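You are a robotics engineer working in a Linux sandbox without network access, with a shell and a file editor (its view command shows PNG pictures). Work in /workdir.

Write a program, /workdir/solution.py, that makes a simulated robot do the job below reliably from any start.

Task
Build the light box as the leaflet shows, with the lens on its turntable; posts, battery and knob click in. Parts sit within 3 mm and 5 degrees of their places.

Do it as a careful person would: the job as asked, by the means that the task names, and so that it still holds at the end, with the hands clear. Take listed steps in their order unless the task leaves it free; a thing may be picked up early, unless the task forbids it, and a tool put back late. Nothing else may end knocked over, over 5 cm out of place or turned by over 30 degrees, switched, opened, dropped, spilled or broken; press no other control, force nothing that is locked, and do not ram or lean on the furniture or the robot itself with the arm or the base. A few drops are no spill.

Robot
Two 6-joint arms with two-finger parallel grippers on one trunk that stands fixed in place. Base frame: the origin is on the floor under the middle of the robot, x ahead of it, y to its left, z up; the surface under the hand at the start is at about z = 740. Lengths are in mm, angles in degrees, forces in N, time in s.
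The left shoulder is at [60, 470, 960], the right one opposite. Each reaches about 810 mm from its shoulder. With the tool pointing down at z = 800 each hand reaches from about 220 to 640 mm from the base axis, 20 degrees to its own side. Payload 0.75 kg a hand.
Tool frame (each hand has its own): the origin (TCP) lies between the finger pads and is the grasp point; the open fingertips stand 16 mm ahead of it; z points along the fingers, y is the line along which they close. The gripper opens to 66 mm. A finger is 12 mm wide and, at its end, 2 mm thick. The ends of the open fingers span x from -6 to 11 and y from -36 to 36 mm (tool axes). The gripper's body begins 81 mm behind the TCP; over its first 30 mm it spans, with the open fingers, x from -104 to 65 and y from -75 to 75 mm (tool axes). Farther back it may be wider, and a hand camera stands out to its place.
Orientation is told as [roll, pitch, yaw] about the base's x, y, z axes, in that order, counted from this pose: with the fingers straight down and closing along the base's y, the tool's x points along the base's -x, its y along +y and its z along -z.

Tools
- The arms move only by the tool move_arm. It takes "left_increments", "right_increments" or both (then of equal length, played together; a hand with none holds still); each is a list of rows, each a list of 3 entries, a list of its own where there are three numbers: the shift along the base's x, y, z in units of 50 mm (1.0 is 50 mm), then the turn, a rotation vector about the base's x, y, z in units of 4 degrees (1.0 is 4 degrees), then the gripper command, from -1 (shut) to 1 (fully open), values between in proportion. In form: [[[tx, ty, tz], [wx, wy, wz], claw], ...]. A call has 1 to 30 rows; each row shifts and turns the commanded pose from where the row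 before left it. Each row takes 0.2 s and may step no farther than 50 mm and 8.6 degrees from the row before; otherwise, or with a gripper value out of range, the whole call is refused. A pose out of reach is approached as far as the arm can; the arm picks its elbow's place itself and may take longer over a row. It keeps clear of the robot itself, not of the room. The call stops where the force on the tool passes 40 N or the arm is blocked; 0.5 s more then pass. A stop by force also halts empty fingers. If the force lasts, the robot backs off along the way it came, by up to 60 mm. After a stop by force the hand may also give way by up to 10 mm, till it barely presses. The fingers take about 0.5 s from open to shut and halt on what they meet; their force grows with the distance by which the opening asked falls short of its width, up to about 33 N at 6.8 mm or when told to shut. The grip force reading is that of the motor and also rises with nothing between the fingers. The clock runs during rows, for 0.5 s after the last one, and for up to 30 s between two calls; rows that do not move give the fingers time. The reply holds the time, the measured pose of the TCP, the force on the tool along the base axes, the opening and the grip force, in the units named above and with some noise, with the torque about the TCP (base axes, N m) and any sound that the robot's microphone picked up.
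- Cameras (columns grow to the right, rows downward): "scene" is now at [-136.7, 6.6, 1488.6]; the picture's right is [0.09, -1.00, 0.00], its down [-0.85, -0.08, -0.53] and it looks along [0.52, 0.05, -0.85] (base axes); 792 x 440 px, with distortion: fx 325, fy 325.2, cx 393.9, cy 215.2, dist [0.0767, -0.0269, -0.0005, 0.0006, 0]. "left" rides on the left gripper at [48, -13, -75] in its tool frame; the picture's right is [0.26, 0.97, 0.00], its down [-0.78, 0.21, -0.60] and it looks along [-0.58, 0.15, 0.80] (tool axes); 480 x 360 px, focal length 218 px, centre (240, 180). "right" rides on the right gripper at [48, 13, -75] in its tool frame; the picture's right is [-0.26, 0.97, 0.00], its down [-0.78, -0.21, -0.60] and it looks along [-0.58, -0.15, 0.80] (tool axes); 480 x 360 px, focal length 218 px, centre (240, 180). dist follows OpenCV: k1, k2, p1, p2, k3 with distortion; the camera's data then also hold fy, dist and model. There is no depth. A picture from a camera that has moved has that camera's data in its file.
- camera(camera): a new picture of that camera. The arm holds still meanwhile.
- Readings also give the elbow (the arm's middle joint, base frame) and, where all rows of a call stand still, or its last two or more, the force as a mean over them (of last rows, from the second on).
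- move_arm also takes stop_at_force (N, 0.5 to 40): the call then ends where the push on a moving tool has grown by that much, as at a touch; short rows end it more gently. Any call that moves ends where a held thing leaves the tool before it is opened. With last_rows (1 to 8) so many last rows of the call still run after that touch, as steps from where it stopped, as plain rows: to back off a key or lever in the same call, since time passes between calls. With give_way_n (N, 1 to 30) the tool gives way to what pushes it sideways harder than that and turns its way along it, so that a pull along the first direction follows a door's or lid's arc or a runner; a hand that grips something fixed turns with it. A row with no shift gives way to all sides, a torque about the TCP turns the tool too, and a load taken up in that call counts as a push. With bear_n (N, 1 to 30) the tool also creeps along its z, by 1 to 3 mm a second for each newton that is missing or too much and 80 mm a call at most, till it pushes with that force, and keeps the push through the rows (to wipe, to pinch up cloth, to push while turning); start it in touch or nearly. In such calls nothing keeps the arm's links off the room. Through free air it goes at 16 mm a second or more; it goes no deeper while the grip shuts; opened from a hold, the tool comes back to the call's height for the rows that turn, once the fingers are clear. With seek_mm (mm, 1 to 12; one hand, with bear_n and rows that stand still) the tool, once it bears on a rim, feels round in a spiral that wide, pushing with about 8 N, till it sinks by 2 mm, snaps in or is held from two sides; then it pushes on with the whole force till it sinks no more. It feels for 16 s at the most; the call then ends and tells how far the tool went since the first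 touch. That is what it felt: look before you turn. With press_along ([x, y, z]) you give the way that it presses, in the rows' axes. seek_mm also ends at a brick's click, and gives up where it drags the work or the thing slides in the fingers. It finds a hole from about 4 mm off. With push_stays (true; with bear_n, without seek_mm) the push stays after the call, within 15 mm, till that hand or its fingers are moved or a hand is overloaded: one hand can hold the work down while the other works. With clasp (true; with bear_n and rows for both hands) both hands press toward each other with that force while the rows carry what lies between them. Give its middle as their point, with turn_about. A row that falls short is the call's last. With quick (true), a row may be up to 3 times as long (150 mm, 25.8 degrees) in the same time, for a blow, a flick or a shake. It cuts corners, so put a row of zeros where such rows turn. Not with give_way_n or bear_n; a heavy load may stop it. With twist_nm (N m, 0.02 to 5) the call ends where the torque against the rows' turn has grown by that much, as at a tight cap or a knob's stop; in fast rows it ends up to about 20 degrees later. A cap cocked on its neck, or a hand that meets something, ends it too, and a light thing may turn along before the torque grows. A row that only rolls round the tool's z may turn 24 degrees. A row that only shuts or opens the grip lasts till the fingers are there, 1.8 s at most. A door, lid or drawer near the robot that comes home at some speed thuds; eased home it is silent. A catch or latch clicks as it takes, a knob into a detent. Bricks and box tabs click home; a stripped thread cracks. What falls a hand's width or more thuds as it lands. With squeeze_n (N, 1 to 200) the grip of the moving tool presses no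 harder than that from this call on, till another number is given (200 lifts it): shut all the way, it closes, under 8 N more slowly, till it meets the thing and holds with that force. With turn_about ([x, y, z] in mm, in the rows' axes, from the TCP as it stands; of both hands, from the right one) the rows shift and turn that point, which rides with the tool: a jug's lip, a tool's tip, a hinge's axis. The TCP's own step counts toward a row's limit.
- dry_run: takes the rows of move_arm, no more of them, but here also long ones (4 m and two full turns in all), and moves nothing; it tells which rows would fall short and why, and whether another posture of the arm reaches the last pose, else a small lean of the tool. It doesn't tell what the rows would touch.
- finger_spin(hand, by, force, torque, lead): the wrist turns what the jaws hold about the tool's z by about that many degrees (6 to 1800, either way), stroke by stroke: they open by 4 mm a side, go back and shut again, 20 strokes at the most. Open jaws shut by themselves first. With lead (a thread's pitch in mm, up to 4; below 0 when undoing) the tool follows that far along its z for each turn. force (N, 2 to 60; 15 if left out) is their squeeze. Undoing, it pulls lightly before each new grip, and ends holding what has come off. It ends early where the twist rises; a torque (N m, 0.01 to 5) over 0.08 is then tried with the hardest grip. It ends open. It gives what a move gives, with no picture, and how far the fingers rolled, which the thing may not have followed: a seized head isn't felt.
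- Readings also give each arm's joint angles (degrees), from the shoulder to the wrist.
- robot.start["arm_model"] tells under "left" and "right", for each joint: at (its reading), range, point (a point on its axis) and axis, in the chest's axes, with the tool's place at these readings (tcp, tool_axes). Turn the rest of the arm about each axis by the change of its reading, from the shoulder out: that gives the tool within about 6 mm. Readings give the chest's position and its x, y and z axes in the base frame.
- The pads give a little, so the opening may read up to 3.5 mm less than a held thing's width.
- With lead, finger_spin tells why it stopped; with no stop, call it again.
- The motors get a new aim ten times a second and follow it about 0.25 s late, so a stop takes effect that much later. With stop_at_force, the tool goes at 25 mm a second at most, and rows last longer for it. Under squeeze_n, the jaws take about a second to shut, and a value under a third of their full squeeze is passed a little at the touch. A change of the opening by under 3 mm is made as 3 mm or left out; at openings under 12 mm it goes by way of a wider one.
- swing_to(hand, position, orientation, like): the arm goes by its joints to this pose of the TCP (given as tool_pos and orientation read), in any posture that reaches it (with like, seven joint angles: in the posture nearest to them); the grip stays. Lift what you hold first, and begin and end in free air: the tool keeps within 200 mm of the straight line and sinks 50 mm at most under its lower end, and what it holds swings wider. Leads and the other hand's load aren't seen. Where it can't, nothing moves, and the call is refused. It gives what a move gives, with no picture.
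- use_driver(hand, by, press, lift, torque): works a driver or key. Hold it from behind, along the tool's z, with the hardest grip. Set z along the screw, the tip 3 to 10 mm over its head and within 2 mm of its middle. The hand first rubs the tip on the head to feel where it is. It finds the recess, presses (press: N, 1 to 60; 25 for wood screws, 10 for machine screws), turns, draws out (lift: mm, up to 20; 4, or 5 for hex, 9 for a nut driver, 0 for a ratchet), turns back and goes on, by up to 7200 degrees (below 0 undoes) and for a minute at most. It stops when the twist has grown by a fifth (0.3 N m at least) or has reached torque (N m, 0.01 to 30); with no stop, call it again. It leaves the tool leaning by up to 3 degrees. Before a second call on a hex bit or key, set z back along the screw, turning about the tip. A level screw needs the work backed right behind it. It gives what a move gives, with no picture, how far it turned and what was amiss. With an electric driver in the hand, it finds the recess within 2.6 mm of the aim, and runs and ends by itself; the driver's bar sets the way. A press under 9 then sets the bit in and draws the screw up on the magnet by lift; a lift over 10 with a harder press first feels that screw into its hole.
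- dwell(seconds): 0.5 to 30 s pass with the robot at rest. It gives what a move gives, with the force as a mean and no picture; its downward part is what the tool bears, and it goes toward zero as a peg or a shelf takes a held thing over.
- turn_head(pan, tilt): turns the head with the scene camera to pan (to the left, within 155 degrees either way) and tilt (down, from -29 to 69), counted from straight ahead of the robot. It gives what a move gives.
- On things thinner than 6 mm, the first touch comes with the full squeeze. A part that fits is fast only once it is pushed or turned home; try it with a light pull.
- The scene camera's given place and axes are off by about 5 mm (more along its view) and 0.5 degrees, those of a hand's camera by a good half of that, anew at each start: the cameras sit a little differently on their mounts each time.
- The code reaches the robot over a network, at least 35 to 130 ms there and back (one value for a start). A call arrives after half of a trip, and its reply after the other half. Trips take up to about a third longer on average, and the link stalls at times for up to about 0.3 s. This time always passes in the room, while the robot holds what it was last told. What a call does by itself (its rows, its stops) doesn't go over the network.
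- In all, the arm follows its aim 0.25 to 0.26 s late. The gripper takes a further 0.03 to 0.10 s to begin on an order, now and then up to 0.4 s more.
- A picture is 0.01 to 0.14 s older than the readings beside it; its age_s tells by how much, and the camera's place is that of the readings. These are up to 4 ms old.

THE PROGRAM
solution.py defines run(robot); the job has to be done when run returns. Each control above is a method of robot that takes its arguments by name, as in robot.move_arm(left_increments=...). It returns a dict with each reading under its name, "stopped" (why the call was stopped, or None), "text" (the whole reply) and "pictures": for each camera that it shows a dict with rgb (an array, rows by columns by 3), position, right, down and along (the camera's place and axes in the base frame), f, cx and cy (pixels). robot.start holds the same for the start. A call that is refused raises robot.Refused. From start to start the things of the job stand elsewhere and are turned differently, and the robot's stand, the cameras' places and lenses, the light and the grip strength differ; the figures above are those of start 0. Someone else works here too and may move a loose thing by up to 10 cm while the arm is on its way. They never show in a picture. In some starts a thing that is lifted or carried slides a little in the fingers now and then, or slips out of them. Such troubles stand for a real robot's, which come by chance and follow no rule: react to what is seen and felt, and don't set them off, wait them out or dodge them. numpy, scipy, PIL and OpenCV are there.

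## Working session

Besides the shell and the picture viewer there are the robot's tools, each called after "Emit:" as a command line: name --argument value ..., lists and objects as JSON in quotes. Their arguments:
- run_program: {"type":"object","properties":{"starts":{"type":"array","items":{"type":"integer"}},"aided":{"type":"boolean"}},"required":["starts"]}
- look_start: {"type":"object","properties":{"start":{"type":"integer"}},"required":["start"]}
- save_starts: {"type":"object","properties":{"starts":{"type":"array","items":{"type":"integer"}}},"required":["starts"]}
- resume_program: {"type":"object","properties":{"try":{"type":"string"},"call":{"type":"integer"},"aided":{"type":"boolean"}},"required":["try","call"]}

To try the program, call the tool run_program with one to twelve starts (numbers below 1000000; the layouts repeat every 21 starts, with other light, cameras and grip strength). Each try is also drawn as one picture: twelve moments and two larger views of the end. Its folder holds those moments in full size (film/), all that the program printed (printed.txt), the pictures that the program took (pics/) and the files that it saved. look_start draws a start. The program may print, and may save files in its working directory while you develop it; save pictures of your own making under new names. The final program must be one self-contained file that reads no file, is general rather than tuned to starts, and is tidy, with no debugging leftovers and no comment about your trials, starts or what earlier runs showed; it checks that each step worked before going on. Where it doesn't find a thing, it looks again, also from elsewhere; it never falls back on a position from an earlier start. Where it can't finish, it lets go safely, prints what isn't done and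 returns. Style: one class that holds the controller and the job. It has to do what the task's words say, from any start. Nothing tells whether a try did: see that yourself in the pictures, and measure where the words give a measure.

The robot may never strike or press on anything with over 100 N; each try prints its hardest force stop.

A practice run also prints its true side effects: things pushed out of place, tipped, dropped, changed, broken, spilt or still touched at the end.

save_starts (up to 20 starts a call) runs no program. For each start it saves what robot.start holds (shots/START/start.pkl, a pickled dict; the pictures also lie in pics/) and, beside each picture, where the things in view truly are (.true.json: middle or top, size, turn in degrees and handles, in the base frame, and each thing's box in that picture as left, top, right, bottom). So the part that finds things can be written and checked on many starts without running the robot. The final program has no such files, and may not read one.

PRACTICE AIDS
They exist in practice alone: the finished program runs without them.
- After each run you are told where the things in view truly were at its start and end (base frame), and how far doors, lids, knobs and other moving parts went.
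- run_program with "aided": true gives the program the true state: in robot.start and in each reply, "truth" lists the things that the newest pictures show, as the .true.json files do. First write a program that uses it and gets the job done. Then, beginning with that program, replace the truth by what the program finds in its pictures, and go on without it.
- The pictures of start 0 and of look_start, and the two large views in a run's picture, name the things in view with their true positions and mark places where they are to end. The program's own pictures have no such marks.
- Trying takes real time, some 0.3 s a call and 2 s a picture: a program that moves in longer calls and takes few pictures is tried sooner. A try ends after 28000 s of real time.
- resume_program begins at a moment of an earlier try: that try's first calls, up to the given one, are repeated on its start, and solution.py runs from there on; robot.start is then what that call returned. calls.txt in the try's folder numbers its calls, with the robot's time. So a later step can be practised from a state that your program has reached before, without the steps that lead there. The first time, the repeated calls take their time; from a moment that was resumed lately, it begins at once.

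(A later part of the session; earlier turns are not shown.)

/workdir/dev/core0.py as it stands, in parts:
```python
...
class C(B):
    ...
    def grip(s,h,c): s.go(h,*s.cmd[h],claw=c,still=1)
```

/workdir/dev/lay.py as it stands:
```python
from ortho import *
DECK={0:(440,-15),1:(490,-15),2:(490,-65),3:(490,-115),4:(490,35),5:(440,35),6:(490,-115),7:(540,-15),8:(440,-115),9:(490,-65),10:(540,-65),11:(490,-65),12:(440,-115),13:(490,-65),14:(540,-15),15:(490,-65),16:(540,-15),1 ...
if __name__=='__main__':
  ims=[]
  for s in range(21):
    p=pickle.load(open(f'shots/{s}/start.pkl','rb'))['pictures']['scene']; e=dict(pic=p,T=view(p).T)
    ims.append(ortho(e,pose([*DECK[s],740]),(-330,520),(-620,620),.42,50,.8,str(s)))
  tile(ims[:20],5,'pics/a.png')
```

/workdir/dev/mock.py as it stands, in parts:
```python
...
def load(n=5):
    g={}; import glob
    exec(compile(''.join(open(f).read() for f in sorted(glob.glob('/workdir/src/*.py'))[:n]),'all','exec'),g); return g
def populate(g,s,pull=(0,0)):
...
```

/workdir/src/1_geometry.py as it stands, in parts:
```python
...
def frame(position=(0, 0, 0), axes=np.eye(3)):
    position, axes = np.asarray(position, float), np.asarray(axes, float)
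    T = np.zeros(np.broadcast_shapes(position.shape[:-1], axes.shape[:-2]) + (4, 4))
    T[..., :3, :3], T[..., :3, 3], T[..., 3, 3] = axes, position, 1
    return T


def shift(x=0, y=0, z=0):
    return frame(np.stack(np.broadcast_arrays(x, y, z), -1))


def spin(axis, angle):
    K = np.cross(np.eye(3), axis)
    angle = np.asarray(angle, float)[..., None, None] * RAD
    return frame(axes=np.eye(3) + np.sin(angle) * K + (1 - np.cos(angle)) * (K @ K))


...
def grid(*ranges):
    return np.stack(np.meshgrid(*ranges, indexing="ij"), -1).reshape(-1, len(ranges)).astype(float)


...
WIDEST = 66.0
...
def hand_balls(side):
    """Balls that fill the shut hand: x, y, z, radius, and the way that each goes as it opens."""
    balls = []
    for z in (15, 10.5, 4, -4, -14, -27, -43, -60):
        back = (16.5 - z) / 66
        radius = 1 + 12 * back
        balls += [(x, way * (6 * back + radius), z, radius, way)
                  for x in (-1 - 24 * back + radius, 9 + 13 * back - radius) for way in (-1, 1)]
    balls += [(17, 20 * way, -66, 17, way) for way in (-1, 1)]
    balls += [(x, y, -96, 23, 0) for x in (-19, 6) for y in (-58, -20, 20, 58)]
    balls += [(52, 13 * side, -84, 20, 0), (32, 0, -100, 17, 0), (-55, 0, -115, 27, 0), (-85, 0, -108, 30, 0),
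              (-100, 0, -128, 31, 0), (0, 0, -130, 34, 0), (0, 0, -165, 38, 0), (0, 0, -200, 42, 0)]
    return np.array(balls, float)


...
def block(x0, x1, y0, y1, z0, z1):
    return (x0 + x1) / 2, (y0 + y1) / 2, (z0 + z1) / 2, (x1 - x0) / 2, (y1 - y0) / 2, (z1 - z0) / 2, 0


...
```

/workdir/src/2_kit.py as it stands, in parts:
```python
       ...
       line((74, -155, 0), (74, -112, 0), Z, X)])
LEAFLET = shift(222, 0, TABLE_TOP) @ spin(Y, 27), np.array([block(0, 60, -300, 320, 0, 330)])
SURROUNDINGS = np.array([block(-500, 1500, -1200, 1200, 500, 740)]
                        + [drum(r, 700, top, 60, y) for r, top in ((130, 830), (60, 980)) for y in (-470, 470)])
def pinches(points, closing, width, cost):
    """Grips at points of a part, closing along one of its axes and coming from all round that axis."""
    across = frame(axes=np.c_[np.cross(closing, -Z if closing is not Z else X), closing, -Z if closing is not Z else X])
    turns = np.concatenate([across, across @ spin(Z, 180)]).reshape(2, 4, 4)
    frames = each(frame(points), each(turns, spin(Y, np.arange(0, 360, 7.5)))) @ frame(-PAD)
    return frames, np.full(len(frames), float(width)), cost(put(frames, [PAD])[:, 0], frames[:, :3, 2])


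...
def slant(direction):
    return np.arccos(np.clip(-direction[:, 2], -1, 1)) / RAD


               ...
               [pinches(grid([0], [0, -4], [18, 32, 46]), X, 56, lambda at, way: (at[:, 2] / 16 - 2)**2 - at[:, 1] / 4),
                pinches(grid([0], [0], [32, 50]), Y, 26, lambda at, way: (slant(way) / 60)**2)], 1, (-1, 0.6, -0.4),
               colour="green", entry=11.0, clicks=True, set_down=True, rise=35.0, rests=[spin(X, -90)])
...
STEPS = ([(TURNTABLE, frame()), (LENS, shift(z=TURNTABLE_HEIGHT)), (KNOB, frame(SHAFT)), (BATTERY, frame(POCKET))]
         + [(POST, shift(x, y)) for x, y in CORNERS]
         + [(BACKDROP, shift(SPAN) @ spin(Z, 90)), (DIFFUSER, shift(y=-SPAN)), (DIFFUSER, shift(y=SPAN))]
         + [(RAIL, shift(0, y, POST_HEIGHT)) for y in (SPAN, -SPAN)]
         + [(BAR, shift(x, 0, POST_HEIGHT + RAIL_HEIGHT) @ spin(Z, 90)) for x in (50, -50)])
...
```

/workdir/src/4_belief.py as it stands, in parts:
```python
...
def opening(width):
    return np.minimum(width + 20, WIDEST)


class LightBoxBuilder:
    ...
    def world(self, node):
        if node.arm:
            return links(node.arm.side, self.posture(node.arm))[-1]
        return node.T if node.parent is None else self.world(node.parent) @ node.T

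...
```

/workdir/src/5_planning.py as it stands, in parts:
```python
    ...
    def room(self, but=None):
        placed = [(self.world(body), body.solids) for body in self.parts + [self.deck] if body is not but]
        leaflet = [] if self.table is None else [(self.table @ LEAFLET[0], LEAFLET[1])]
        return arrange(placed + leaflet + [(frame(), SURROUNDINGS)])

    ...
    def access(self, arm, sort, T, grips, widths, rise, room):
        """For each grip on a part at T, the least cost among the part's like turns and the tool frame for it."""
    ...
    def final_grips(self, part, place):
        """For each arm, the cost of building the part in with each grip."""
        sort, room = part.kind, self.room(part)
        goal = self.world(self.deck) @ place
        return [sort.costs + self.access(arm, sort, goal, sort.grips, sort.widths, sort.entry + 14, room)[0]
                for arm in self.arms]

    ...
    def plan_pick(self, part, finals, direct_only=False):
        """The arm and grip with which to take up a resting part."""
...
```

View /workdir/pics/b.png

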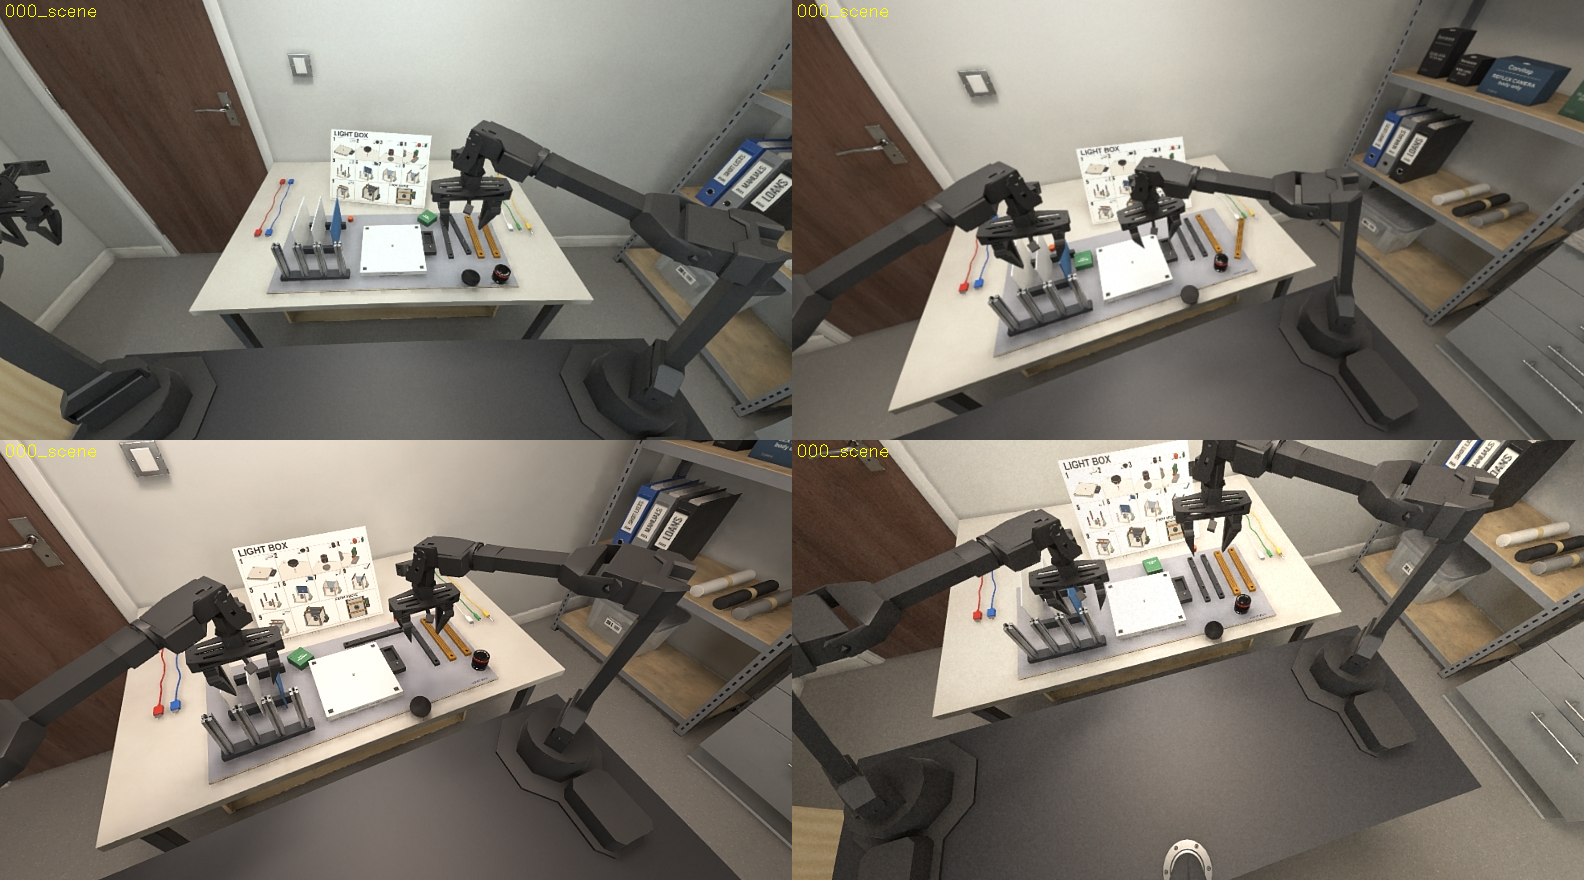

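View /workdir/pics/a.png

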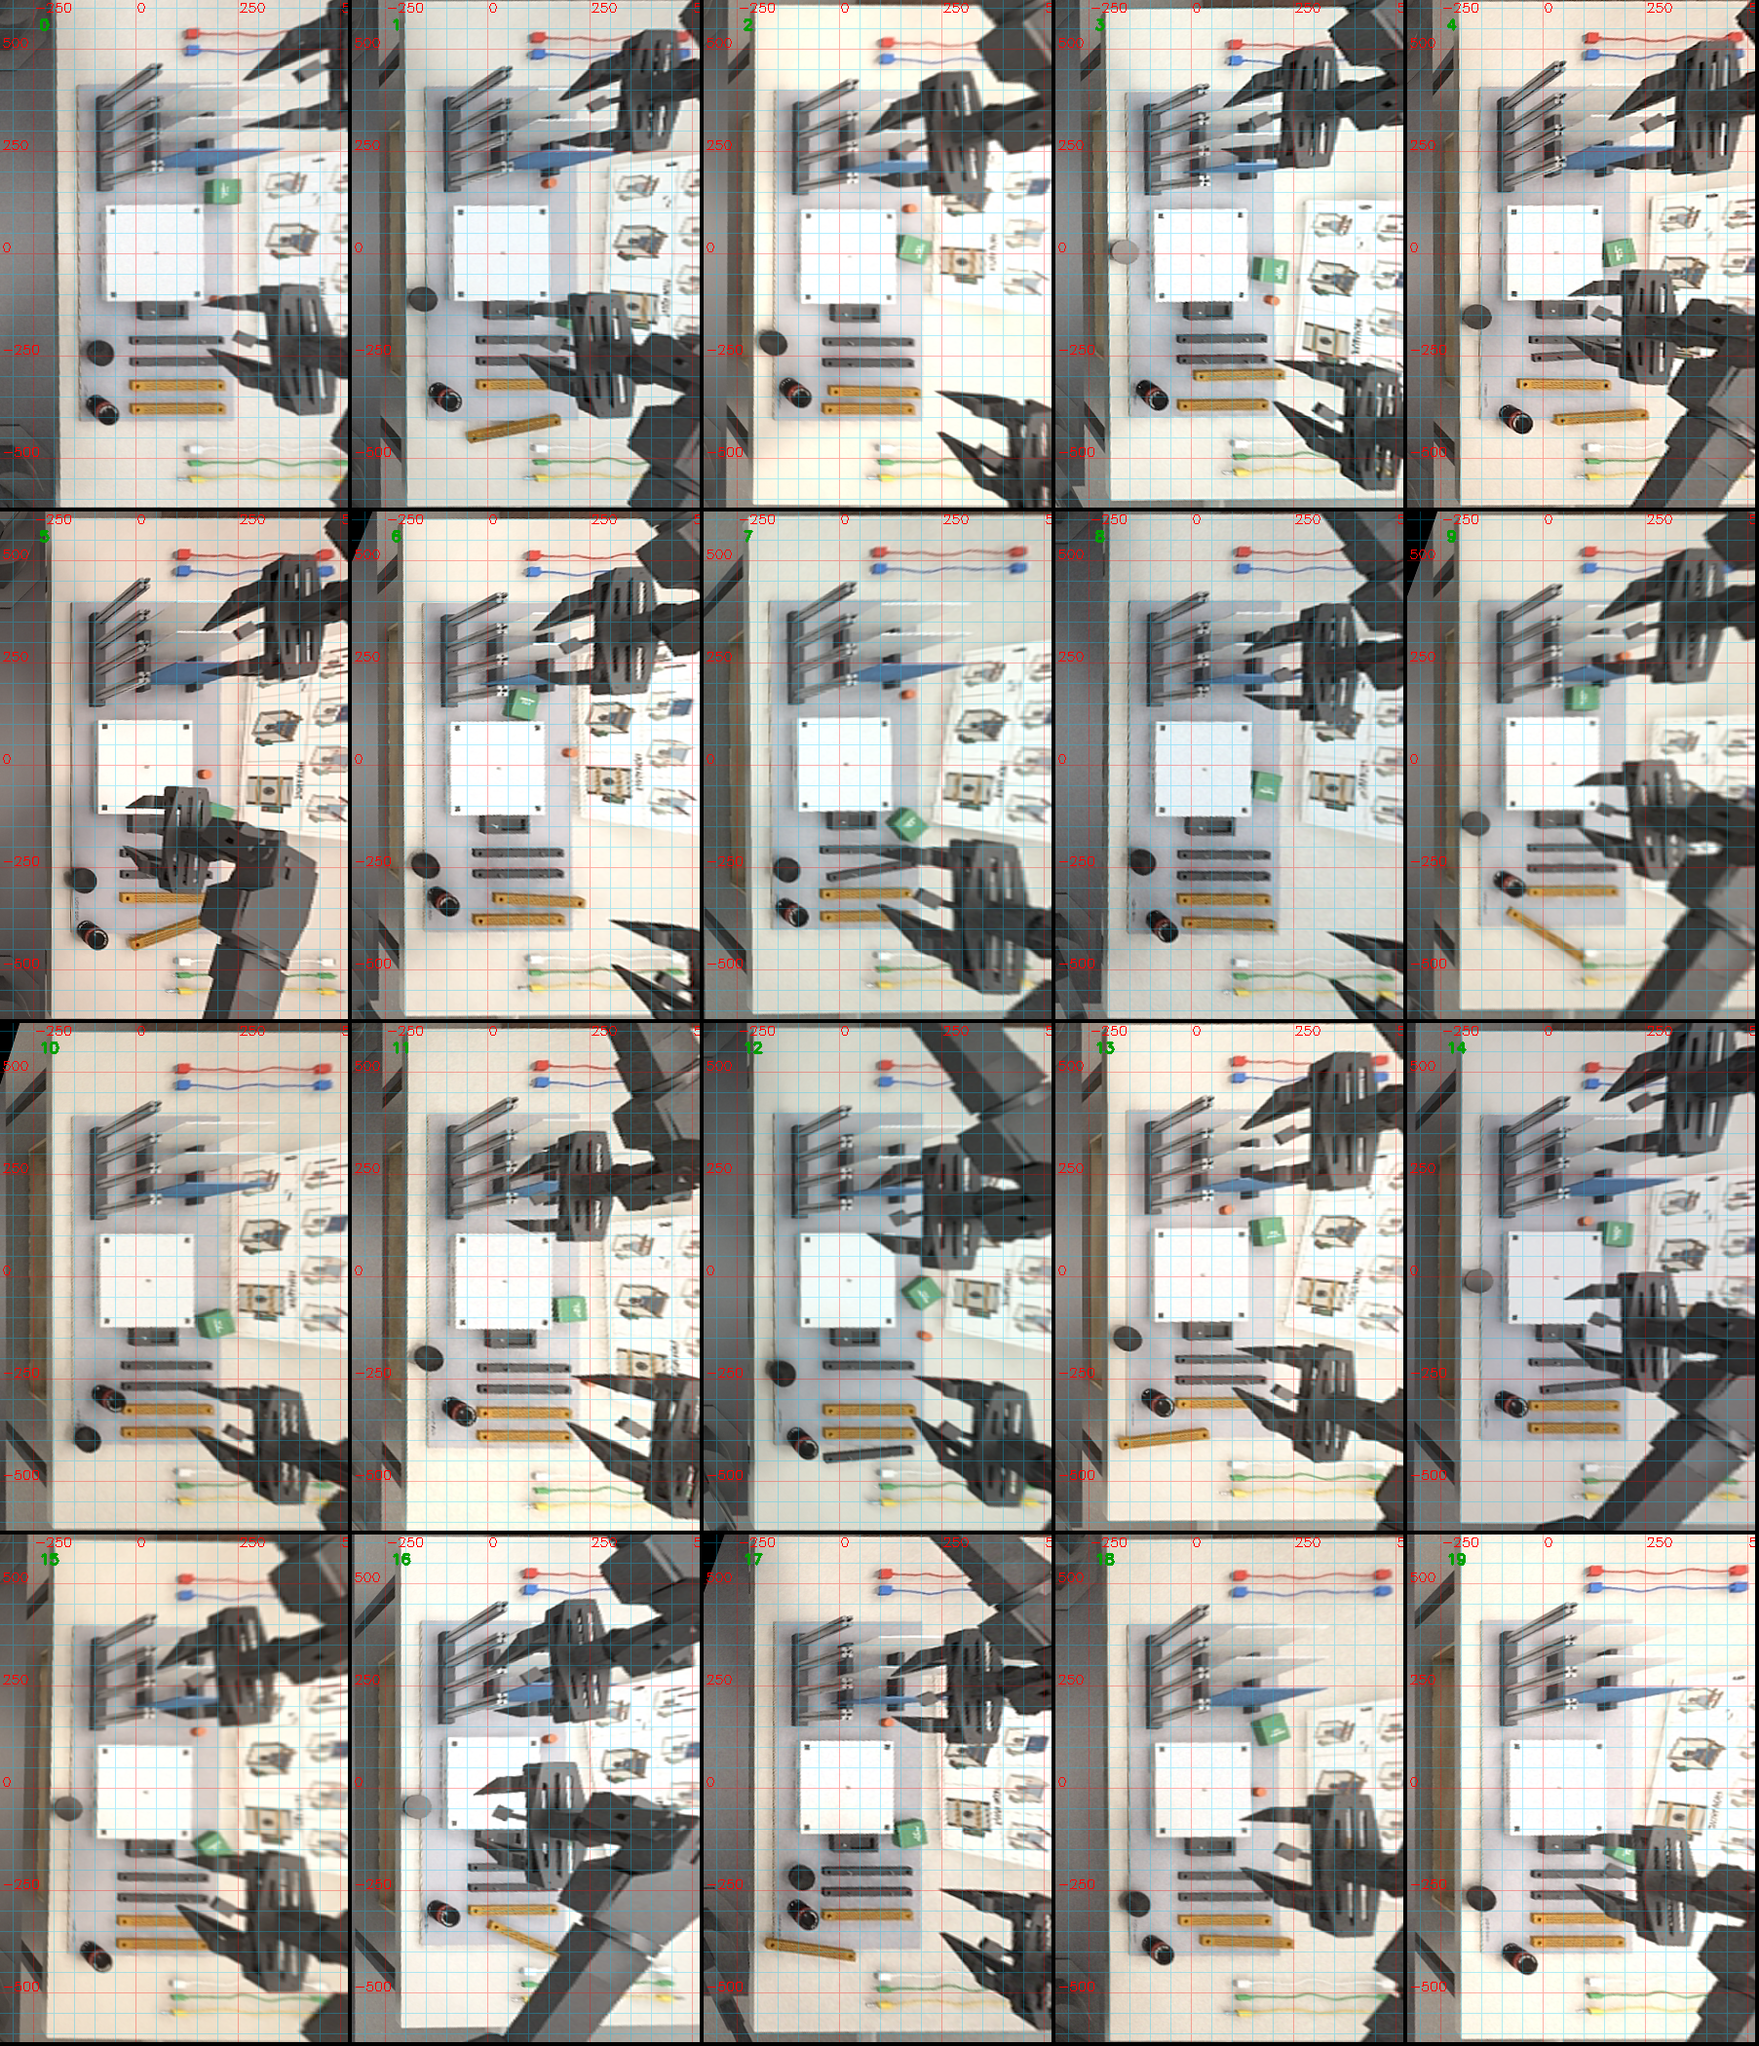

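```bash
cd /workdir && ls runs runs/006_start21; cut -c1-210 runs/006_start21/out.txt | head -80; grep -i -E "board|deck" runs/006_start21/*.txt | cut -c1-300 | head
```

```text
runs:
002_start1
004_start0
005_start0
005_start2
005_start8
006_start0
006_start21
007_start0

runs/006_start21:
calls.txt
film
film.png
log.pkl
out.txt
pics
printed.txt
solution.py
 left cmd [ 300.  400. 1050.] [0. 0. 0.] got [303.6, 398.6, 1049.5] [0.0, 0.6, -0.2] F [4.0, -1.1, 1.2] gap 66.1 t 2.4 
 right cmd [298.4  21.5 959.7] [  0. -20.   0.] got [297.3, 19.7, 956.7] [-1.1, -19.2, 0.9] F [-1.7, -7.4, -1.0] gap 66.1 t 4.4 
cal right [(196, np.float64(0.9948979591836735), np.float64(0.22605128715467057))] [ 0.07  0.3  -0.27 -0.74  0.18 -5.13 -1.02  1.64 -0.21  0.06  0.03 -0.02] 0.9229990849375149
 right cmd [ 395.8  -55.3 1001.6] [ 0.  5. 80.] got [394.8, -57.4, 998.4] [0.5, 5.8, 80.1] F [-4.3, -7.6, -3.3] gap 66.1 t 8.2 
cal right [(196, np.float64(0.9693877551020408), np.float64(0.23932078685782737))] [ 0.34  0.25  0.1  -1.32 -0.1  -4.66 -1.89  1.77 -0.55  0.02  0.5  -0.02] 2.7254536584783224
 right cmd [330.8 -85.3 894.9] [  0. -30.  45.] got [331.0, -89.2, 884.2] [-0.3, -28.3, 45.1] F [3.7, 3.8, -2.0] gap 66.1 t 11.1 
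cal right [(182, np.float64(0.8296703296703297), np.float64(0.30642582265364576))] [ 0.37  0.18  0.17 -1.33 -0.12 -4.63 -1.93  2.   -0.07  0.08  0.51 -0.02] 2.948955400728194
 right cmd [ 389.9 -169.   946.7] [ -0. -25.  85.] got [387.6, -171.7, 943.1] [0.8, -24.3, 84.8] F [-3.3, -2.3, 0.1] gap 66.1 t 13.5 
cal right [(196, np.float64(0.9591836734693877), np.float64(0.3276873613520328))] [ 0.38  0.2   0.15 -1.35 -0.12 -4.61 -2.12  1.86 -0.15  0.09  0.57 -0.04] 12.083154762499511
 right cmd [ 300. -400. 1050.] [0. 0. 0.] got [300.5, -400.3, 1045.0] [0.2, 1.4, 0.6] F [1.1, 1.0, -2.6] gap 66.1 t 17.3 
 left cmd [298.4 -51.5 959.7] [  0. -20.   0.] got [300.2, -48.8, 953.4] [0.9, -19.7, -0.5] F [-3.2, 10.5, -1.7] gap 66.1 t 21.3 
cal left [(194, np.float64(0.9432989690721649), np.float64(0.3045145268648866))] [-1.5  -0.48 -0.14  3.2   1.57 -3.15 -1.46  0.7  -0.18  0.02  0.09  0.01] 2.372212539693216
 left cmd [330.8  55.3 975. ] [  0. -30. -45.] got [330.9, 56.6, 964.1] [0.4, -28.2, -45.1] F [3.8, -5.7, 0.3] gap 66.1 t 23.9 
cal left [(159, np.float64(1.0), np.float64(0.08549953059195174))] [-1.31 -0.3  -0.68  2.92  2.07 -3.06 -1.79  1.18  1.43  0.24  0.27  0.01] 3.5824024128515757
 left cmd [389.9 139.  975. ] [  0. -25. -85.] got [387.9, 142.0, 973.3] [-0.7, -24.3, -84.7] F [-3.0, 2.2, -1.5] gap 66.1 t 26.4 
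cal left [(194, np.float64(1.0), np.float64(0.13574092509169522))] [-1.09  0.04 -0.54  2.6   1.6  -2.68 -2.62  3.04 -1.54  0.33  0.34  0.02] 15.469356830843655
 left cmd [ 300.  400. 1050.] [0. 0. 0.] got [301.5, 395.5, 1049.3] [-0.2, 0.6, -0.6] F [4.0, -1.4, 0.6] gap 66.1 t 30.2 
 right cmd [ 284.5 -243.4 1001.9] [  2.2 -10.   34.4] got [282.0, -246.8, 1001.3] [2.2, -8.9, 34.5] F [-2.3, -2.6, -0.5] gap 66.1 t 33.6 
 right cmd [ 316.9 -244.1  819.7] [  1.7 -10.1  33.8] got [316.1, -244.1, 821.3] [2.1, -9.9, 34.3] F [0.5, -0.1, 1.6] gap 66.1 t 35.8 
 right cmd [ 317.6 -244.1  818.2] [  1.7 -10.1  33.8] got [316.6, -244.9, 820.2] [2.1, -9.9, 34.3] F [0.0, -0.1, 2.1] gap 66.1 t 36.9 
 right cmd [ 317.5 -244.5  774.6] [  1.5 -10.1  33.7] got [317.7, -246.3, 777.8] [1.8, -10.0, 33.8] F [1.1, 0.2, 2.2] gap 66.1 t 38.6 
 right cmd [ 317.2 -242.5  771.5] [  1.5 -10.1  33.7] got [315.7, -244.6, 772.9] [1.8, -9.8, 33.8] F [-0.2, 0.1, 2.5] gap 66.1 t 39.6 
 right cmd [ 319.  -242.4  773.2] [  1.5 -10.1  33.7] got [315.3, -245.0, 772.7] [1.7, -9.6, 34.0] F [-1.5, -1.1, 0.4] gap 66.1 t 40.7 
 right cmd [ 319.  -242.4  773.2] [  1.5 -10.1  33.7] got [315.3, -245.0, 772.8] [1.7, -9.5, 34.2] F [-1.9, -1.8, -0.5] gap 56.3 t 42.5 
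 right cmd [ 319.  -242.4  773.2] [  1.5 -10.1  33.7] got [315.4, -245.0, 772.8] [1.7, -9.5, 34.2] F [-1.3, -0.9, 0.3] gap 56.3 t 43.5 
 right cmd [ 316.8 -244.1  824.8] [  1.7 -10.1  33.8] got [310.1, -249.2, 817.2] [1.7, -8.3, 34.2] F [0.2, 1.1, -4.7] gap 56.3 t 45.5 
 right cmd [ 294.6 -243.4 1001.9] [  2.2 -10.   34.4] got [294.6, -244.9, 992.5] [2.2, -8.3, 34.2] F [0.7, 0.6, -3.1] gap 56.3 t 47.4 
 left cmd [ 386.9   43.1 1065.1] [  0.4 -48.4 -88.8] got [388.0, 45.4, 1058.8] [-0.7, -47.4, -88.0] F [-4.0, 3.6, -1.5] gap 66.1 t 55.0 
 left cmd [ 331.2   14.4 1060.8] [ -1.1 -61.1 -45.9] got [331.7, 13.2, 1052.5] [-0.8, -59.9, -46.8] F [2.8, -3.8, -0.4] gap 66.1 t 57.6 
 left cmd [ 364.5   35.3 1025.3] [ -4.  -77.3 -72.1] got [341.7, 19.0, 1039.9] [-3.2, -64.2, -53.2] F [2.3, -5.2, -1.5] gap 66.1 t 59.0 
 right cmd [ 316.8 -244.1  824.8] [  1.7 -10.1  33.8] got [315.1, -243.1, 827.5] [2.2, -9.8, 34.3] F [0.2, 0.1, 0.9] gap 56.3 t 64.9 
 right cmd [ 318.5 -245.   822.1] [  1.7 -10.1  33.8] got [317.1, -245.4, 824.5] [1.9, -9.8, 34.0] F [1.2, 0.3, 2.4] gap 56.3 t 66.0 
 right cmd [ 317.3 -244.4  786.7] [  1.6 -10.1  33.7] got [316.9, -245.7, 788.5] [1.8, -9.8, 33.9] F [0.2, 0.2, 1.3] gap 56.3 t 67.2 
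 right cmd [ 317.7 -243.   784.8] [  1.6 -10.1  33.7] got [316.2, -246.4, 784.5] [1.7, -9.5, 33.9] F [-0.9, -0.5, 1.4] gap 56.3 t 68.2 
 right cmd [ 318.8 -241.   787. ] [  1.6 -10.1  33.7] got [315.3, -244.8, 785.0] [1.8, -9.4, 33.8] F [-2.8, -1.2, 0.2] gap 56.3 t 69.2 
 right cmd [ 318.8 -241.   774. ] [  1.6 -10.1  33.7] got [315.8, -244.7, 776.2] [1.7, -9.3, 33.9] F [-2.0, -1.1, 2.2] gap 56.3 t 70.9 
 right cmd [ 318.8 -241.   774. ] [  1.6 -10.1  33.7] got [316.0, -244.6, 776.2] [1.7, -9.3, 34.0] F [-2.4, -2.3, 2.0] gap 66.1 t 71.9 
 right cmd [ 316.7 -244.   834.8] [  1.8 -10.1  33.8] got [311.5, -248.4, 828.0] [1.8, -8.4, 34.1] F [0.6, -0.1, -2.2] gap 66.1 t 73.1 
 right cmd [ 299.  -397.1 1051.7] [ 1.3  0.3 -5. ] got [298.8, -397.5, 1047.8] [1.1, 1.3, -4.5] F [0.9, 0.5, -2.5] gap 66.1 t 75.7 
 right cmd [ 285.  -370.4 1001.7] [  2.2 -10.   14.4] got [284.2, -371.0, 1002.5] [2.4, -9.1, 14.1] F [3.2, 1.6, 0.3] gap 66.1 t 77.1 
 right cmd [ 317.  -372.2  831.5] [  1.7 -10.1  13.7] got [317.4, -372.4, 835.3] [1.9, -10.1, 14.1] F [-0.8, 0.3, 2.6] gap 66.1 t 79.1 
 right cmd [ 316.5 -371.9  827.7] [  1.7 -10.1  13.7] got [317.7, -372.6, 831.6] [1.9, -10.1, 14.0] F [0.4, -1.0, 2.0] gap 66.1 t 80.2 
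 right cmd [ 317.5 -372.9  786.4] [  1.5 -10.1  13.6] got [317.5, -374.0, 790.5] [1.8, -10.0, 14.1] F [0.6, 0.5, 1.7] gap 66.1 t 81.9 
 right cmd [ 317.4 -371.6  782.2] [  1.5 -10.1  13.6] got [317.9, -373.6, 786.8] [1.8, -10.1, 14.0] F [1.3, 0.3, 1.9] gap 66.1 t 82.9 
 right cmd [ 317.1 -370.9  781.8] [  1.5 -10.1  13.6] got [317.1, -372.9, 786.5] [1.9, -10.1, 13.8] F [0.8, 0.6, 3.2] gap 66.1 t 84.0 
 right cmd [ 317.1 -370.9  781.8] [  1.5 -10.1  13.6] got [317.7, -372.7, 785.8] [1.8, -10.2, 13.4] F [0.2, -0.7, 5.7] gap 47.6 t 85.8 
 right cmd [ 317.1 -370.9  781.8] [  1.5 -10.1  13.6] got [317.7, -372.7, 785.7] [1.8, -10.2, 13.4] F [-0.2, -0.5, 6.2] gap 47.6 t 86.8 
 right cmd [ 316.9 -372.1  836.5] [  1.7 -10.1  13.7] got [311.1, -374.2, 830.7] [1.6, -8.5, 14.0] F [0.3, -0.3, -5.6] gap 47.6 t 88.8 
 right cmd [ 295.1 -370.5 1001.7] [  2.2 -10.   14.4] got [294.5, -373.2, 996.0] [2.1, -8.4, 14.6] F [0.8, 1.7, -3.1] gap 47.6 t 90.7 
 left cmd [ 386.9   43.1 1065.1] [  0.4 -48.4 -88.8] got [406.1, -123.3, 1045.2] [55.6, -79.3, -147.4] F [-12.7, 28.9, -2.1] gap 65.1 t 96.9 
 left cmd [ 331.2   14.4 1060.8] [ -1.1 -61.1 -45.9] got [394.9, -126.4, 1041.4] [111.3, -72.4, -156.0] F [5.4, 14.0, 0.2] gap 66.1 t 100.0 
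 left cmd [ 364.5   35.3 1025.3] [ -4.  -77.3 -72.1] got [385.7, -126.1, 1035.2] [149.9, -60.2, 135.5] F [-4.6, 9.0, 12.3] gap 66.1 t 102.1 
 right cmd [ 316.9 -372.1  836.5] [  1.7 -10.1  13.7] got [367.7, -423.2, 835.2] [-4.2, -9.6, 12.0] F [1.0, 1.4, 0.0] gap 47.6 t 111.0 
 right cmd [ 265.9 -321.4  837.7] [  1.7 -10.1  13.7] got [316.3, -375.3, 830.8] [-4.4, -9.0, 11.8] F [3.9, 1.8, -4.9] gap 47.6 t 112.4 
 right cmd [ 317.4 -372.7  798.4] [  1.5 -10.1  13.7] got [364.8, -425.3, 795.3] [-4.6, -8.9, 11.6] F [-3.5, -0.6, 0.7] gap 47.6 t 114.4 
 right cmd [ 269.5 -320.4  801.4] [  1.5 -10.1  13.7] got [321.0, -374.3, 794.6] [-4.9, -8.8, 11.7] F [3.7, 1.0, -5.7] gap 47.6 t 115.8 
 right cmd [ 265.2 -318.9  804.9] [  1.5 -10.1  13.7] got [318.2, -373.3, 797.4] [-4.9, -8.9, 11.8] F [3.1, 2.1, -5.0] gap 47.6 t 116.8 
 right cmd [ 265.2 -318.9  791.9] [  1.5 -10.1  13.7] got [318.9, -372.0, 790.8] [-4.8, -9.7, 11.6] F [0.5, -0.4, 6.6] gap 47.6 t 118.5 
 right cmd [ 265.2 -318.9  791.9] [  1.5 -10.1  13.7] got [318.9, -371.2, 790.7] [-4.5, -9.9, 11.7] F [0.0, -0.4, -0.3] gap 65.8 t 119.7 
 right cmd [ 316.8 -372.   846.5] [  1.8 -10.1  13.8] got [364.8, -425.4, 838.8] [-4.6, -8.3, 11.8] F [0.3, -1.3, -4.6] gap 65.8 t 121.1 
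 right cmd [ 299.  -397.1 1051.7] [ 1.3  0.3 -5. ] got [348.7, -449.8, 1042.6] [-5.7, 1.9, -6.5] F [1.8, 0.7, -2.2] gap 65.8 t 123.2 
 right cmd [ 561.7 -126.8 1002.9] [  3.7 -24.9  24. ] got [612.6, -181.0, 990.3] [-1.8, -23.3, 21.7] F [-8.4, -3.9, -2.3] gap 42.7 t 126.4 
 right cmd [ 593.3 -127.4  816. ] [  3.6 -24.9  23.4] got [640.5, -179.7, 805.7] [-2.1, -23.3, 21.6] F [-6.5, -3.8, 0.5] gap 42.7 t 128.6 
 right cmd [545.7 -75.1 825.9] [  3.6 -24.9  23.4] got [591.2, -131.1, 796.6] [-2.5, -22.2, 21.6] F [8.3, 6.6, -3.1] gap 42.7 t 130.0 
 right cmd [ 593.6 -127.5  770.9] [  3.5 -25.   23.4] got [638.9, -174.1, 768.1] [-2.3, -23.7, 22.7] F [-13.1, -5.3, 10.1] gap 42.7 t 132.6 
 right cmd [547.9 -81.  773.5] [  3.5 -25.   23.4] got [622.3, -167.1, 768.4] [-2.2, -25.1, 18.0] F [11.8, 0.6, 5.1] gap 42.0 t 134.0 
 right cmd [518.8 -41.7 775.5] [  3.5 -25.   23.4] got [590.6, -121.4, 772.0] [-2.5, -24.6, 18.8] F [2.0, -6.6, 8.7] gap 41.6 t 135.2 
 right cmd [518.8 -41.7 775.5] [  3.5 -25.   23.4] got [569.3, -94.2, 768.2] [-2.1, -23.9, 21.6] F [-3.6, -3.1, 2.1] gap 0.0 t 136.6 
 right cmd [518.8 -41.7 775.5] [  3.5 -25.   23.4] got [569.4, -94.2, 768.1] [-2.1, -23.9, 21.6] F [-4.1, -4.0, 2.0] gap 0.0 t 137.6 
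 right cmd [ 593.2 -127.4  821. ] [  3.6 -24.9  23.5] got [641.3, -183.6, 804.0] [-2.1, -23.0, 21.4] F [-4.7, -3.5, -0.2] gap 0.0 t 141.0 
 right cmd [ 571.7 -126.8 1002.9] [  3.6 -24.9  24. ] got [625.0, -181.2, 978.0] [-2.3, -22.4, 21.8] F [-1.6, -0.5, -2.6] gap 0.0 t 143.2 
 left cmd [ 386.9   43.1 1065.1] [  0.4 -48.4 -88.8] got [408.6, -137.4, 1025.0] [0.1, -79.4, -110.8] F [-10.3, 20.6, -2.6] gap 64.0 t 149.7 
 left cmd [ 331.2   14.4 1060.8] [ -1.1 -61.1 -45.9] got [326.4, -182.2, 1007.4] [90.6, -83.2, -161.4] F [3.1, -7.3, -2.7] gap 66.1 t 152.4 
 left cmd [ 364.5   35.3 1025.3] [ -4.  -77.3 -72.1] got [355.1, -161.3, 986.9] [144.2, -69.7, 117.0] F [-7.1, 6.5, 2.1] gap 65.8 t 154.5 
 right cmd [ 593.2 -127.4  821. ] [  3.6 -24.9  23.5] got [644.6, -181.1, 815.1] [-2.0, -23.9, 21.7] F [-1.4, 0.1, 2.6] gap 0.0 t 163.7 
 right cmd [541.5 -73.7 826.5] [  3.6 -24.9  23.5] got [589.8, -130.6, 799.6] [-2.6, -22.0, 21.8] F [9.0, 6.1, -2.9] gap 0.0 t 165.1 
 right cmd [ 593.5 -127.5  782.9] [  3.5 -25.   23.4] got [641.1, -182.4, 773.1] [-2.2, -23.4, 21.4] F [-7.6, -4.1, 2.2] gap 0.0 t 167.3 
 right cmd [545.6 -72.6 792.5] [  3.5 -25.   23.4] got [594.6, -135.4, 766.1] [-2.7, -22.4, 21.4] F [8.9, 4.5, -2.6] gap 0.0 t 168.7 
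 right cmd [544.1 -64.7 808.8] [  3.5 -25.   23.4] got [587.6, -123.6, 776.2] [-2.9, -21.8, 22.0] F [1.1, 0.2, -3.9] gap 0.0 t 169.8 
 right cmd [544.1 -64.7 795.8] [  3.5 -25.   23.4] got [592.1, -120.0, 781.6] [-2.5, -23.1, 21.8] F [-1.7, -0.4, 0.9] gap 0.0 t 171.4 
```

```bash
cd /workdir && python3 - <<'E'
p='src/1_geometry.py'; s=open(p).read()
s=s.replace("""    balls += [(x, y, -96, 23, 0) for x in (-19, 6) for y in (-58, -20, 20, 58)]
    balls += [(52, 13 * side, -84, 20, 0), (32, 0, -100, 17, 0), (-55, 0, -115, 27, 0), (-85, 0, -108, 30, 0),
              (-100, 0, -128, 31, 0), (0, 0, -130, 34, 0), (0, 0, -165, 38, 0), (0, 0, -200, 42, 0)]""",
"""    balls += [(x, y, -94, 16, 0) for x in (-20, 7) for y in range(-63, 64, 21)]
    balls += [(52, 13 * side, -84, 14, 0), (32, 6 * side, -95, 11, 0), (-55, 0, -115, 25, 0), (-85, 0, -108, 27, 0),
              (-98, 0, -126, 28, 0), (0, 0, -128, 27, 0), (0, 0, -165, 36, 0), (0, 0, -200, 40, 0)]""")
open(p,'w').write(s)
p='src/4_belief.py'; s=open(p).read()
s=s.replace("np.minimum(width + 20, WIDEST)","np.minimum(width + 16, WIDEST)")
open(p,'w').write(s)
p='src/2_kit.py'; s=open(p).read()
s=s.replace("np.array([block(0, 60, -300, 320, 0, 330)])","np.array([block(0, 60, -200, 300, 0, 330)])")
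s=s.replace("[block(-500, 1500, -1200, 1200, 500, 740)]","[block(-500, 1500, -1200, 1200, 500, 740), block(-500, 195, -700, 700, 500, 810)]")
s=s.replace("""                pinches(grid([0], [0], [32, 50]), Y, 26, lambda at, way: (slant(way) / 60)**2)], 1,""","""                pinches(grid([0], [0], [32, 50]), Y, 26, lambda at, way: (slant(way) / 60)**2),
                pinches(grid([-12, 0, 12], [-5], [32]), Z, 64, lambda at, way: 7 + np.abs(at[:, 0]) / 12)], 1,""")
s=s.replace("""    across = frame(axes=np.c_[np.cross(closing, -Z if closing is not Z else X), closing, -Z if closing is not Z else X])
    turns = np.concatenate([across, across @ spin(Z, 180)]).reshape(2, 4, 4)
""","""    along = X if closing is Z else -Z
    turns = frame(axes=np.c_[np.cross(closing, along), closing, along]) @ spin(Z, [0, 180])
""")
open(p,'w').write(s)
E
cat > dev/plan4.py <<'E'
from mock import *
g=load(5); globals().update(g)
for y in eval(sys.argv[1]):
  for x in (380,410,440,470,500):
    s=0; b=populate(g,s,(x-440,y+15)); b.table=shift(max(x,440),y,768); out=f'{x},{y}'
    for n,(sort,place) in enumerate(STEPS):
        free=[p for p in b.parts if p.kind is sort and p.place is None]; part=free[0]
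        finals=b.final_grips(free[0],place); fm=min(f.min() for f in finals)
        if n<4: out+=f' {sort.name[:4]}({fm:.0f})'
        else:
          P=[x_ for x_ in (b.plan_pick(p,finals,True) for p in free) if x_]
          if not P or min(x_.cost for x_ in P)>9: P=[x_ for x_ in (b.plan_pick(p,finals) for p in free[:2]) if x_]
          if P:
            x_=min(P,key=lambda x:x.cost); part=x_.part
            d=b.access(x_.arm,sort,b.world(b.deck)@place,x_.grip[None],x_.width,sort.entry+14,b.room(part))[0][0]
            out+=f' {sort.name[:4]}:{x_.arm.name[0]}{"" if np.isfinite(d) else "*"}{x_.cost:.0f}'
          else: out+=f' {sort.name[:4].upper()}:{"NOPICK" if np.isfinite(fm) else "NOPLACE"}'
        part.T=part.place=place
    print(out,flush=True)
E
cd dev; (timeout 560 python3 plan4.py "[75,35,-15]" > /tmp/p1.txt 2>&1 & timeout 560 python3 plan4.py "[-65,-115,-165]" > /tmp/p2.txt 2>&1; wait); cat /tmp/p1.txt /tmp/p2.txt
```

```text
380,75 turn(0) lens(0) knob(1) batt(0) post:l1 post:l1 post:l1 post:l1 back:l1 diff:l3 diff:l1 rail:r*9 rail:r3 ligh:r4 ligh:r3
410,75 turn(0) lens(0) knob(1) batt(0) post:l1 post:l1 post:l1 post:l1 back:l2 diff:l4 diff:l1 rail:r*10 rail:r3 ligh:r5 ligh:r4
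440,75 turn(0) lens(0) knob(1) batt(0) post:l1 post:l1 post:l1 post:l1 back:l3 diff:l5 diff:l1 rail:r*10 rail:r3 ligh:r6 ligh:r4
470,75 turn(0) lens(0) knob(1) batt(1) post:l2 post:l1 post:l1 post:l1 back:l5 diff:l6 diff:l1 rail:r*11 rail:r4 ligh:r7 ligh:r6
500,75 turn(0) lens(0) knob(1) batt(1) post:l*7 post:l2 post:l1 post:l1 back:l6 diff:l6 diff:l1 rail:r*10 rail:r4 ligh:r*9 ligh:r7
380,35 turn(0) lens(0) knob(1) batt(0) post:r1 post:l1 post:l1 post:l1 back:l2 diff:l5 diff:l1 rail:r*9 rail:r2 ligh:r4 ligh:r2
410,35 turn(0) lens(0) knob(1) batt(0) post:r1 post:l1 post:l1 post:l1 back:l2 diff:l5 diff:l1 rail:r*9 rail:r2 ligh:r4 ligh:r3
440,35 turn(0) lens(0) knob(1) batt(0) post:r2 post:l1 post:l1 post:l1 back:l3 diff:l5 diff:l1 rail:r*10 rail:r3 ligh:r6 ligh:r3
470,35 turn(0) lens(0) knob(1) batt(0) post:r2 post:l1 post:l1 post:l1 back:l5 diff:l6 diff:l1 rail:r*10 rail:r3 ligh:r6 ligh:r3
500,35 turn(1) lens(0) knob(1) batt(1) post:r2 post:l1 post:l1 post:l1 back:l6 diff:l7 diff:l1 rail:r*10 rail:r3 ligh:r8 ligh:r5
380,-15 turn(0) lens(0) knob(1) batt(0) post:r1 post:r1 post:l1 post:l1 back:l3 diff:l*7 diff:l1 rail:r5 rail:r2 ligh:r3 ligh:r2
410,-15 turn(0) lens(0) knob(1) batt(0) post:r1 post:l1 post:l1 post:l1 back:l3 diff:l*7 diff:l1 rail:r6 rail:r2 ligh:r3 ligh:r2
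440,-15 turn(0) lens(0) knob(1) batt(0) post:r1 post:l1 post:l1 post:l1 back:l4 diff:l*7 diff:l1 rail:r7 rail:r2 ligh:r3 ligh:r2
470,-15 turn(1) lens(0) knob(1) batt(0) post:r1 post:l2 post:l2 post:l1 back:l6 diff:l*7 diff:l1 rail:r9 rail:r2 ligh:r7 ligh:r3
500,-15 turn(1) lens(0) knob(1) batt(0) post:r1 post:l2 post:l2 post:l1 back:l*11 diff:l*7 diff:l1 rail:r*10 rail:r2 ligh:r7 ligh:r3
380,-65 turn(0) lens(0) knob(1) batt(0) post:r1 post:r1 post:l2 post:l1 back:l3 diff:l*7 diff:l1 rail:r3 rail:r2 ligh:r2 ligh:r2
410,-65 turn(0) lens(0) knob(1) batt(0) post:r1 post:r1 post:l2 post:l1 back:l5 diff:l*7 diff:l1 rail:r4 rail:r2 ligh:r2 ligh:r2
440,-65 turn(0) lens(0) knob(1) batt(0) post:r1 post:r2 post:l2 post:l1 back:l6 diff:l*7 diff:l2 rail:r4 rail:r2 ligh:r3 ligh:r2
470,-65 turn(0) lens(0) knob(1) batt(0) post:r1 post:l2 post:r2 post:l1 back:l*8 diff:l*7 diff:l2 rail:r6 rail:r2 ligh:r3 ligh:r2
500,-65 turn(0) lens(0) knob(1) batt(0) post:r1 post:l2 post:l2 post:r2 back:l*9 diff:l*7 diff:l2 rail:r6 rail:r2 ligh:r9 ligh:r2
380,-115 turn(0) lens(0) knob(1) batt(0) post:r1 post:r1 post:r2 post:l1 back:l5 diff:l*7 diff:l2 rail:r2 rail:r2 ligh:r2 ligh:r2
410,-115 turn(0) lens(0) knob(1) batt(0) post:r1 post:r1 post:r2 post:l1 back:l6 diff:l*7 diff:l2 rail:r3 rail:r2 ligh:r2 ligh:r2
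440,-115 turn(0) lens(0) knob(1) batt(0) post:r1 post:r1 post:r2 post:l1 back:l*7 diff:l*7 diff:l2 rail:r3 rail:r2 ligh:r2 ligh:r2
470,-115 turn(0) lens(0) knob(1) batt(0) post:r1 post:r1 post:r2 post:l1 back:l*7 diff:l*7 diff:l3 rail:r3 rail:r2 ligh:r3 ligh:r2
500,-115 turn(0) lens(0) knob(1) batt(0) post:r1 post:r2 post:r2 post:l1 back:l*8 diff:l*7 diff:l3 rail:r5 rail:r2 ligh:r4 ligh:r2
380,-165 turn(0) lens(0) knob(1) batt(0) post:r1 post:r1 post:r2 post:l1 back:r3 diff:l*7 diff:l4 rail:r2 rail:r2 ligh:r2 ligh:r2
410,-165 turn(0) lens(0) knob(1) batt(0) post:r1 post:r1 post:r2 post:l1 back:r3 diff:l*7 diff:l4 rail:r2 rail:r2 ligh:r2 ligh:r2
440,-165 turn(0) lens(0) knob(1) batt(0) post:r1 post:r1 post:r2 post:l1 back:r4 diff:l*7 diff:l5 rail:r2 rail:r2 ligh:r2 ligh:r2
470,-165 turn(0) lens(0) knob(1) batt(0) post:r1 post:r1 post:r2 post:l2 back:r4 diff:l*7 diff:l6 rail:r3 rail:r2 ligh:r2 ligh:r2
500,-165 turn(0) lens(0) knob(1) batt(0) post:r1 post:r1 post:r2 post:l2 back:r6 diff:l*7 diff:l7 rail:r3 rail:r2 ligh:r3 ligh:r2
```

```bash
cd /workdir && ls runs/006_start0/pics | head -8; head -8 runs/006_start0/calls.txt | cut -c1-150; df -h . | tail -1; cat dev/dump.py | head -20; rm -f dev/cal.pkl; python3 - <<'E'
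import pickle
L=pickle.load(open('runs/006_start0/log.pkl','rb'))
print([(i,e['h'],e['tag']) for i,e in enumerate(L) if e['kind']=='shot'])
E
```

```text
000_left.json
000_left.png
000_right.json
000_right.png
000_scene.json
000_scene.png
003_right.json
003_right.png
1 2.0 s move_arm
2 3.9 s move_arm
3 4.0 s camera
4 7.6 s move_arm
5 7.6 s camera
6 10.3 s move_arm
7 10.3 s camera
8 12.6 s move_arm
/dev/vda        252G  2.1G   80G   3% /
import sys,pickle,cv2,numpy as np
# dump.py run out scale cols tagprefix[,..] [first:last]
L=[e for e in pickle.load(open(f'runs/{sys.argv[1]}/log.pkl','rb')) if e['kind']=='shot']
sc=float(sys.argv[3]); cols=int(sys.argv[4]); tags=tuple(sys.argv[5].split(','))
S=[(i,e) for i,e in enumerate(L) if e['tag'].startswith(tags)]
if len(sys.argv)>6: S=eval('S[%s]'%sys.argv[6])
ims=[]
for i,e in S:
    im=e['pic']['rgb'][...,::-1]
    im=im[::-1,::-1] if e['h']!='scene' else im[:360,156:636]
    im=(255*(im/255.)**0.7).astype(np.uint8)
    im=cv2.resize(im,None,fx=sc,fy=sc,interpolation=cv2.INTER_CUBIC); cv2.putText(im,f"{i} {e['h']} {e['tag']}",(4,16),0,.55,(0,255,255),1); ims.append(im)
while len(ims)%cols: ims.append(ims[0]*0)
cv2.imwrite(sys.argv[2],np.vstack([np.hstack(ims[i:i+cols]) for i in range(0,len(ims),cols)]))
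[(2, 'right', 'cal'), (4, 'right', 'cal'), (6, 'right', 'cal'), (8, 'right', 'cal'), (11, 'left', 'cal'), (13, 'left', 'cal'), (15, 'left', 'cal'), (17, 'scene', 'all'), (20, 'left', 'fing'), (22, 'left', 'fing'), (24, 'left', 'fing'), (26, 'left', 'fing'), (28, 'left', 'fing'), (30, 'left', 'fing'), (35, 'right', 'fing'), (37, 'right', 'fing'), (39, 'right', 'fing'), (41, 'right', 'fing'), (43, 'right', 'fing'), (45, 'right', 'fing'), (51, 'right', 'gripper'), (52, 'scene', 'gripper'), (55, 'right', 'gripper'), (56, 'scene', 'gripper'), (59, 'right', 'gripper'), (60, 'scene', 'gripper'), (63, 'right', 'gripper'), (64, 'scene', 'gripper'), (67, 'right', 'gripper'), (68, 'scene', 'gripper'), (70, 'right', 'gripper'), (71, 'scene', 'gripper'), (76, 'right', 'console'), (78, 'right', 'console'), (80, 'right', 'console'), (82, 'right', 'pin'), (84, 'right', 'hole'), (86, 'right', 'rail'), (88, 'right', 'rail'), (90, 'right', 'rail'), (92, 'right', 'bar'), (94, 'right', 'turn'), (96, 'right', 'lens'), (98, 'right', 'knob'), (101, 'left', 'post'), (103, 'left', 'post'), (105, 'left', 'post')]
```

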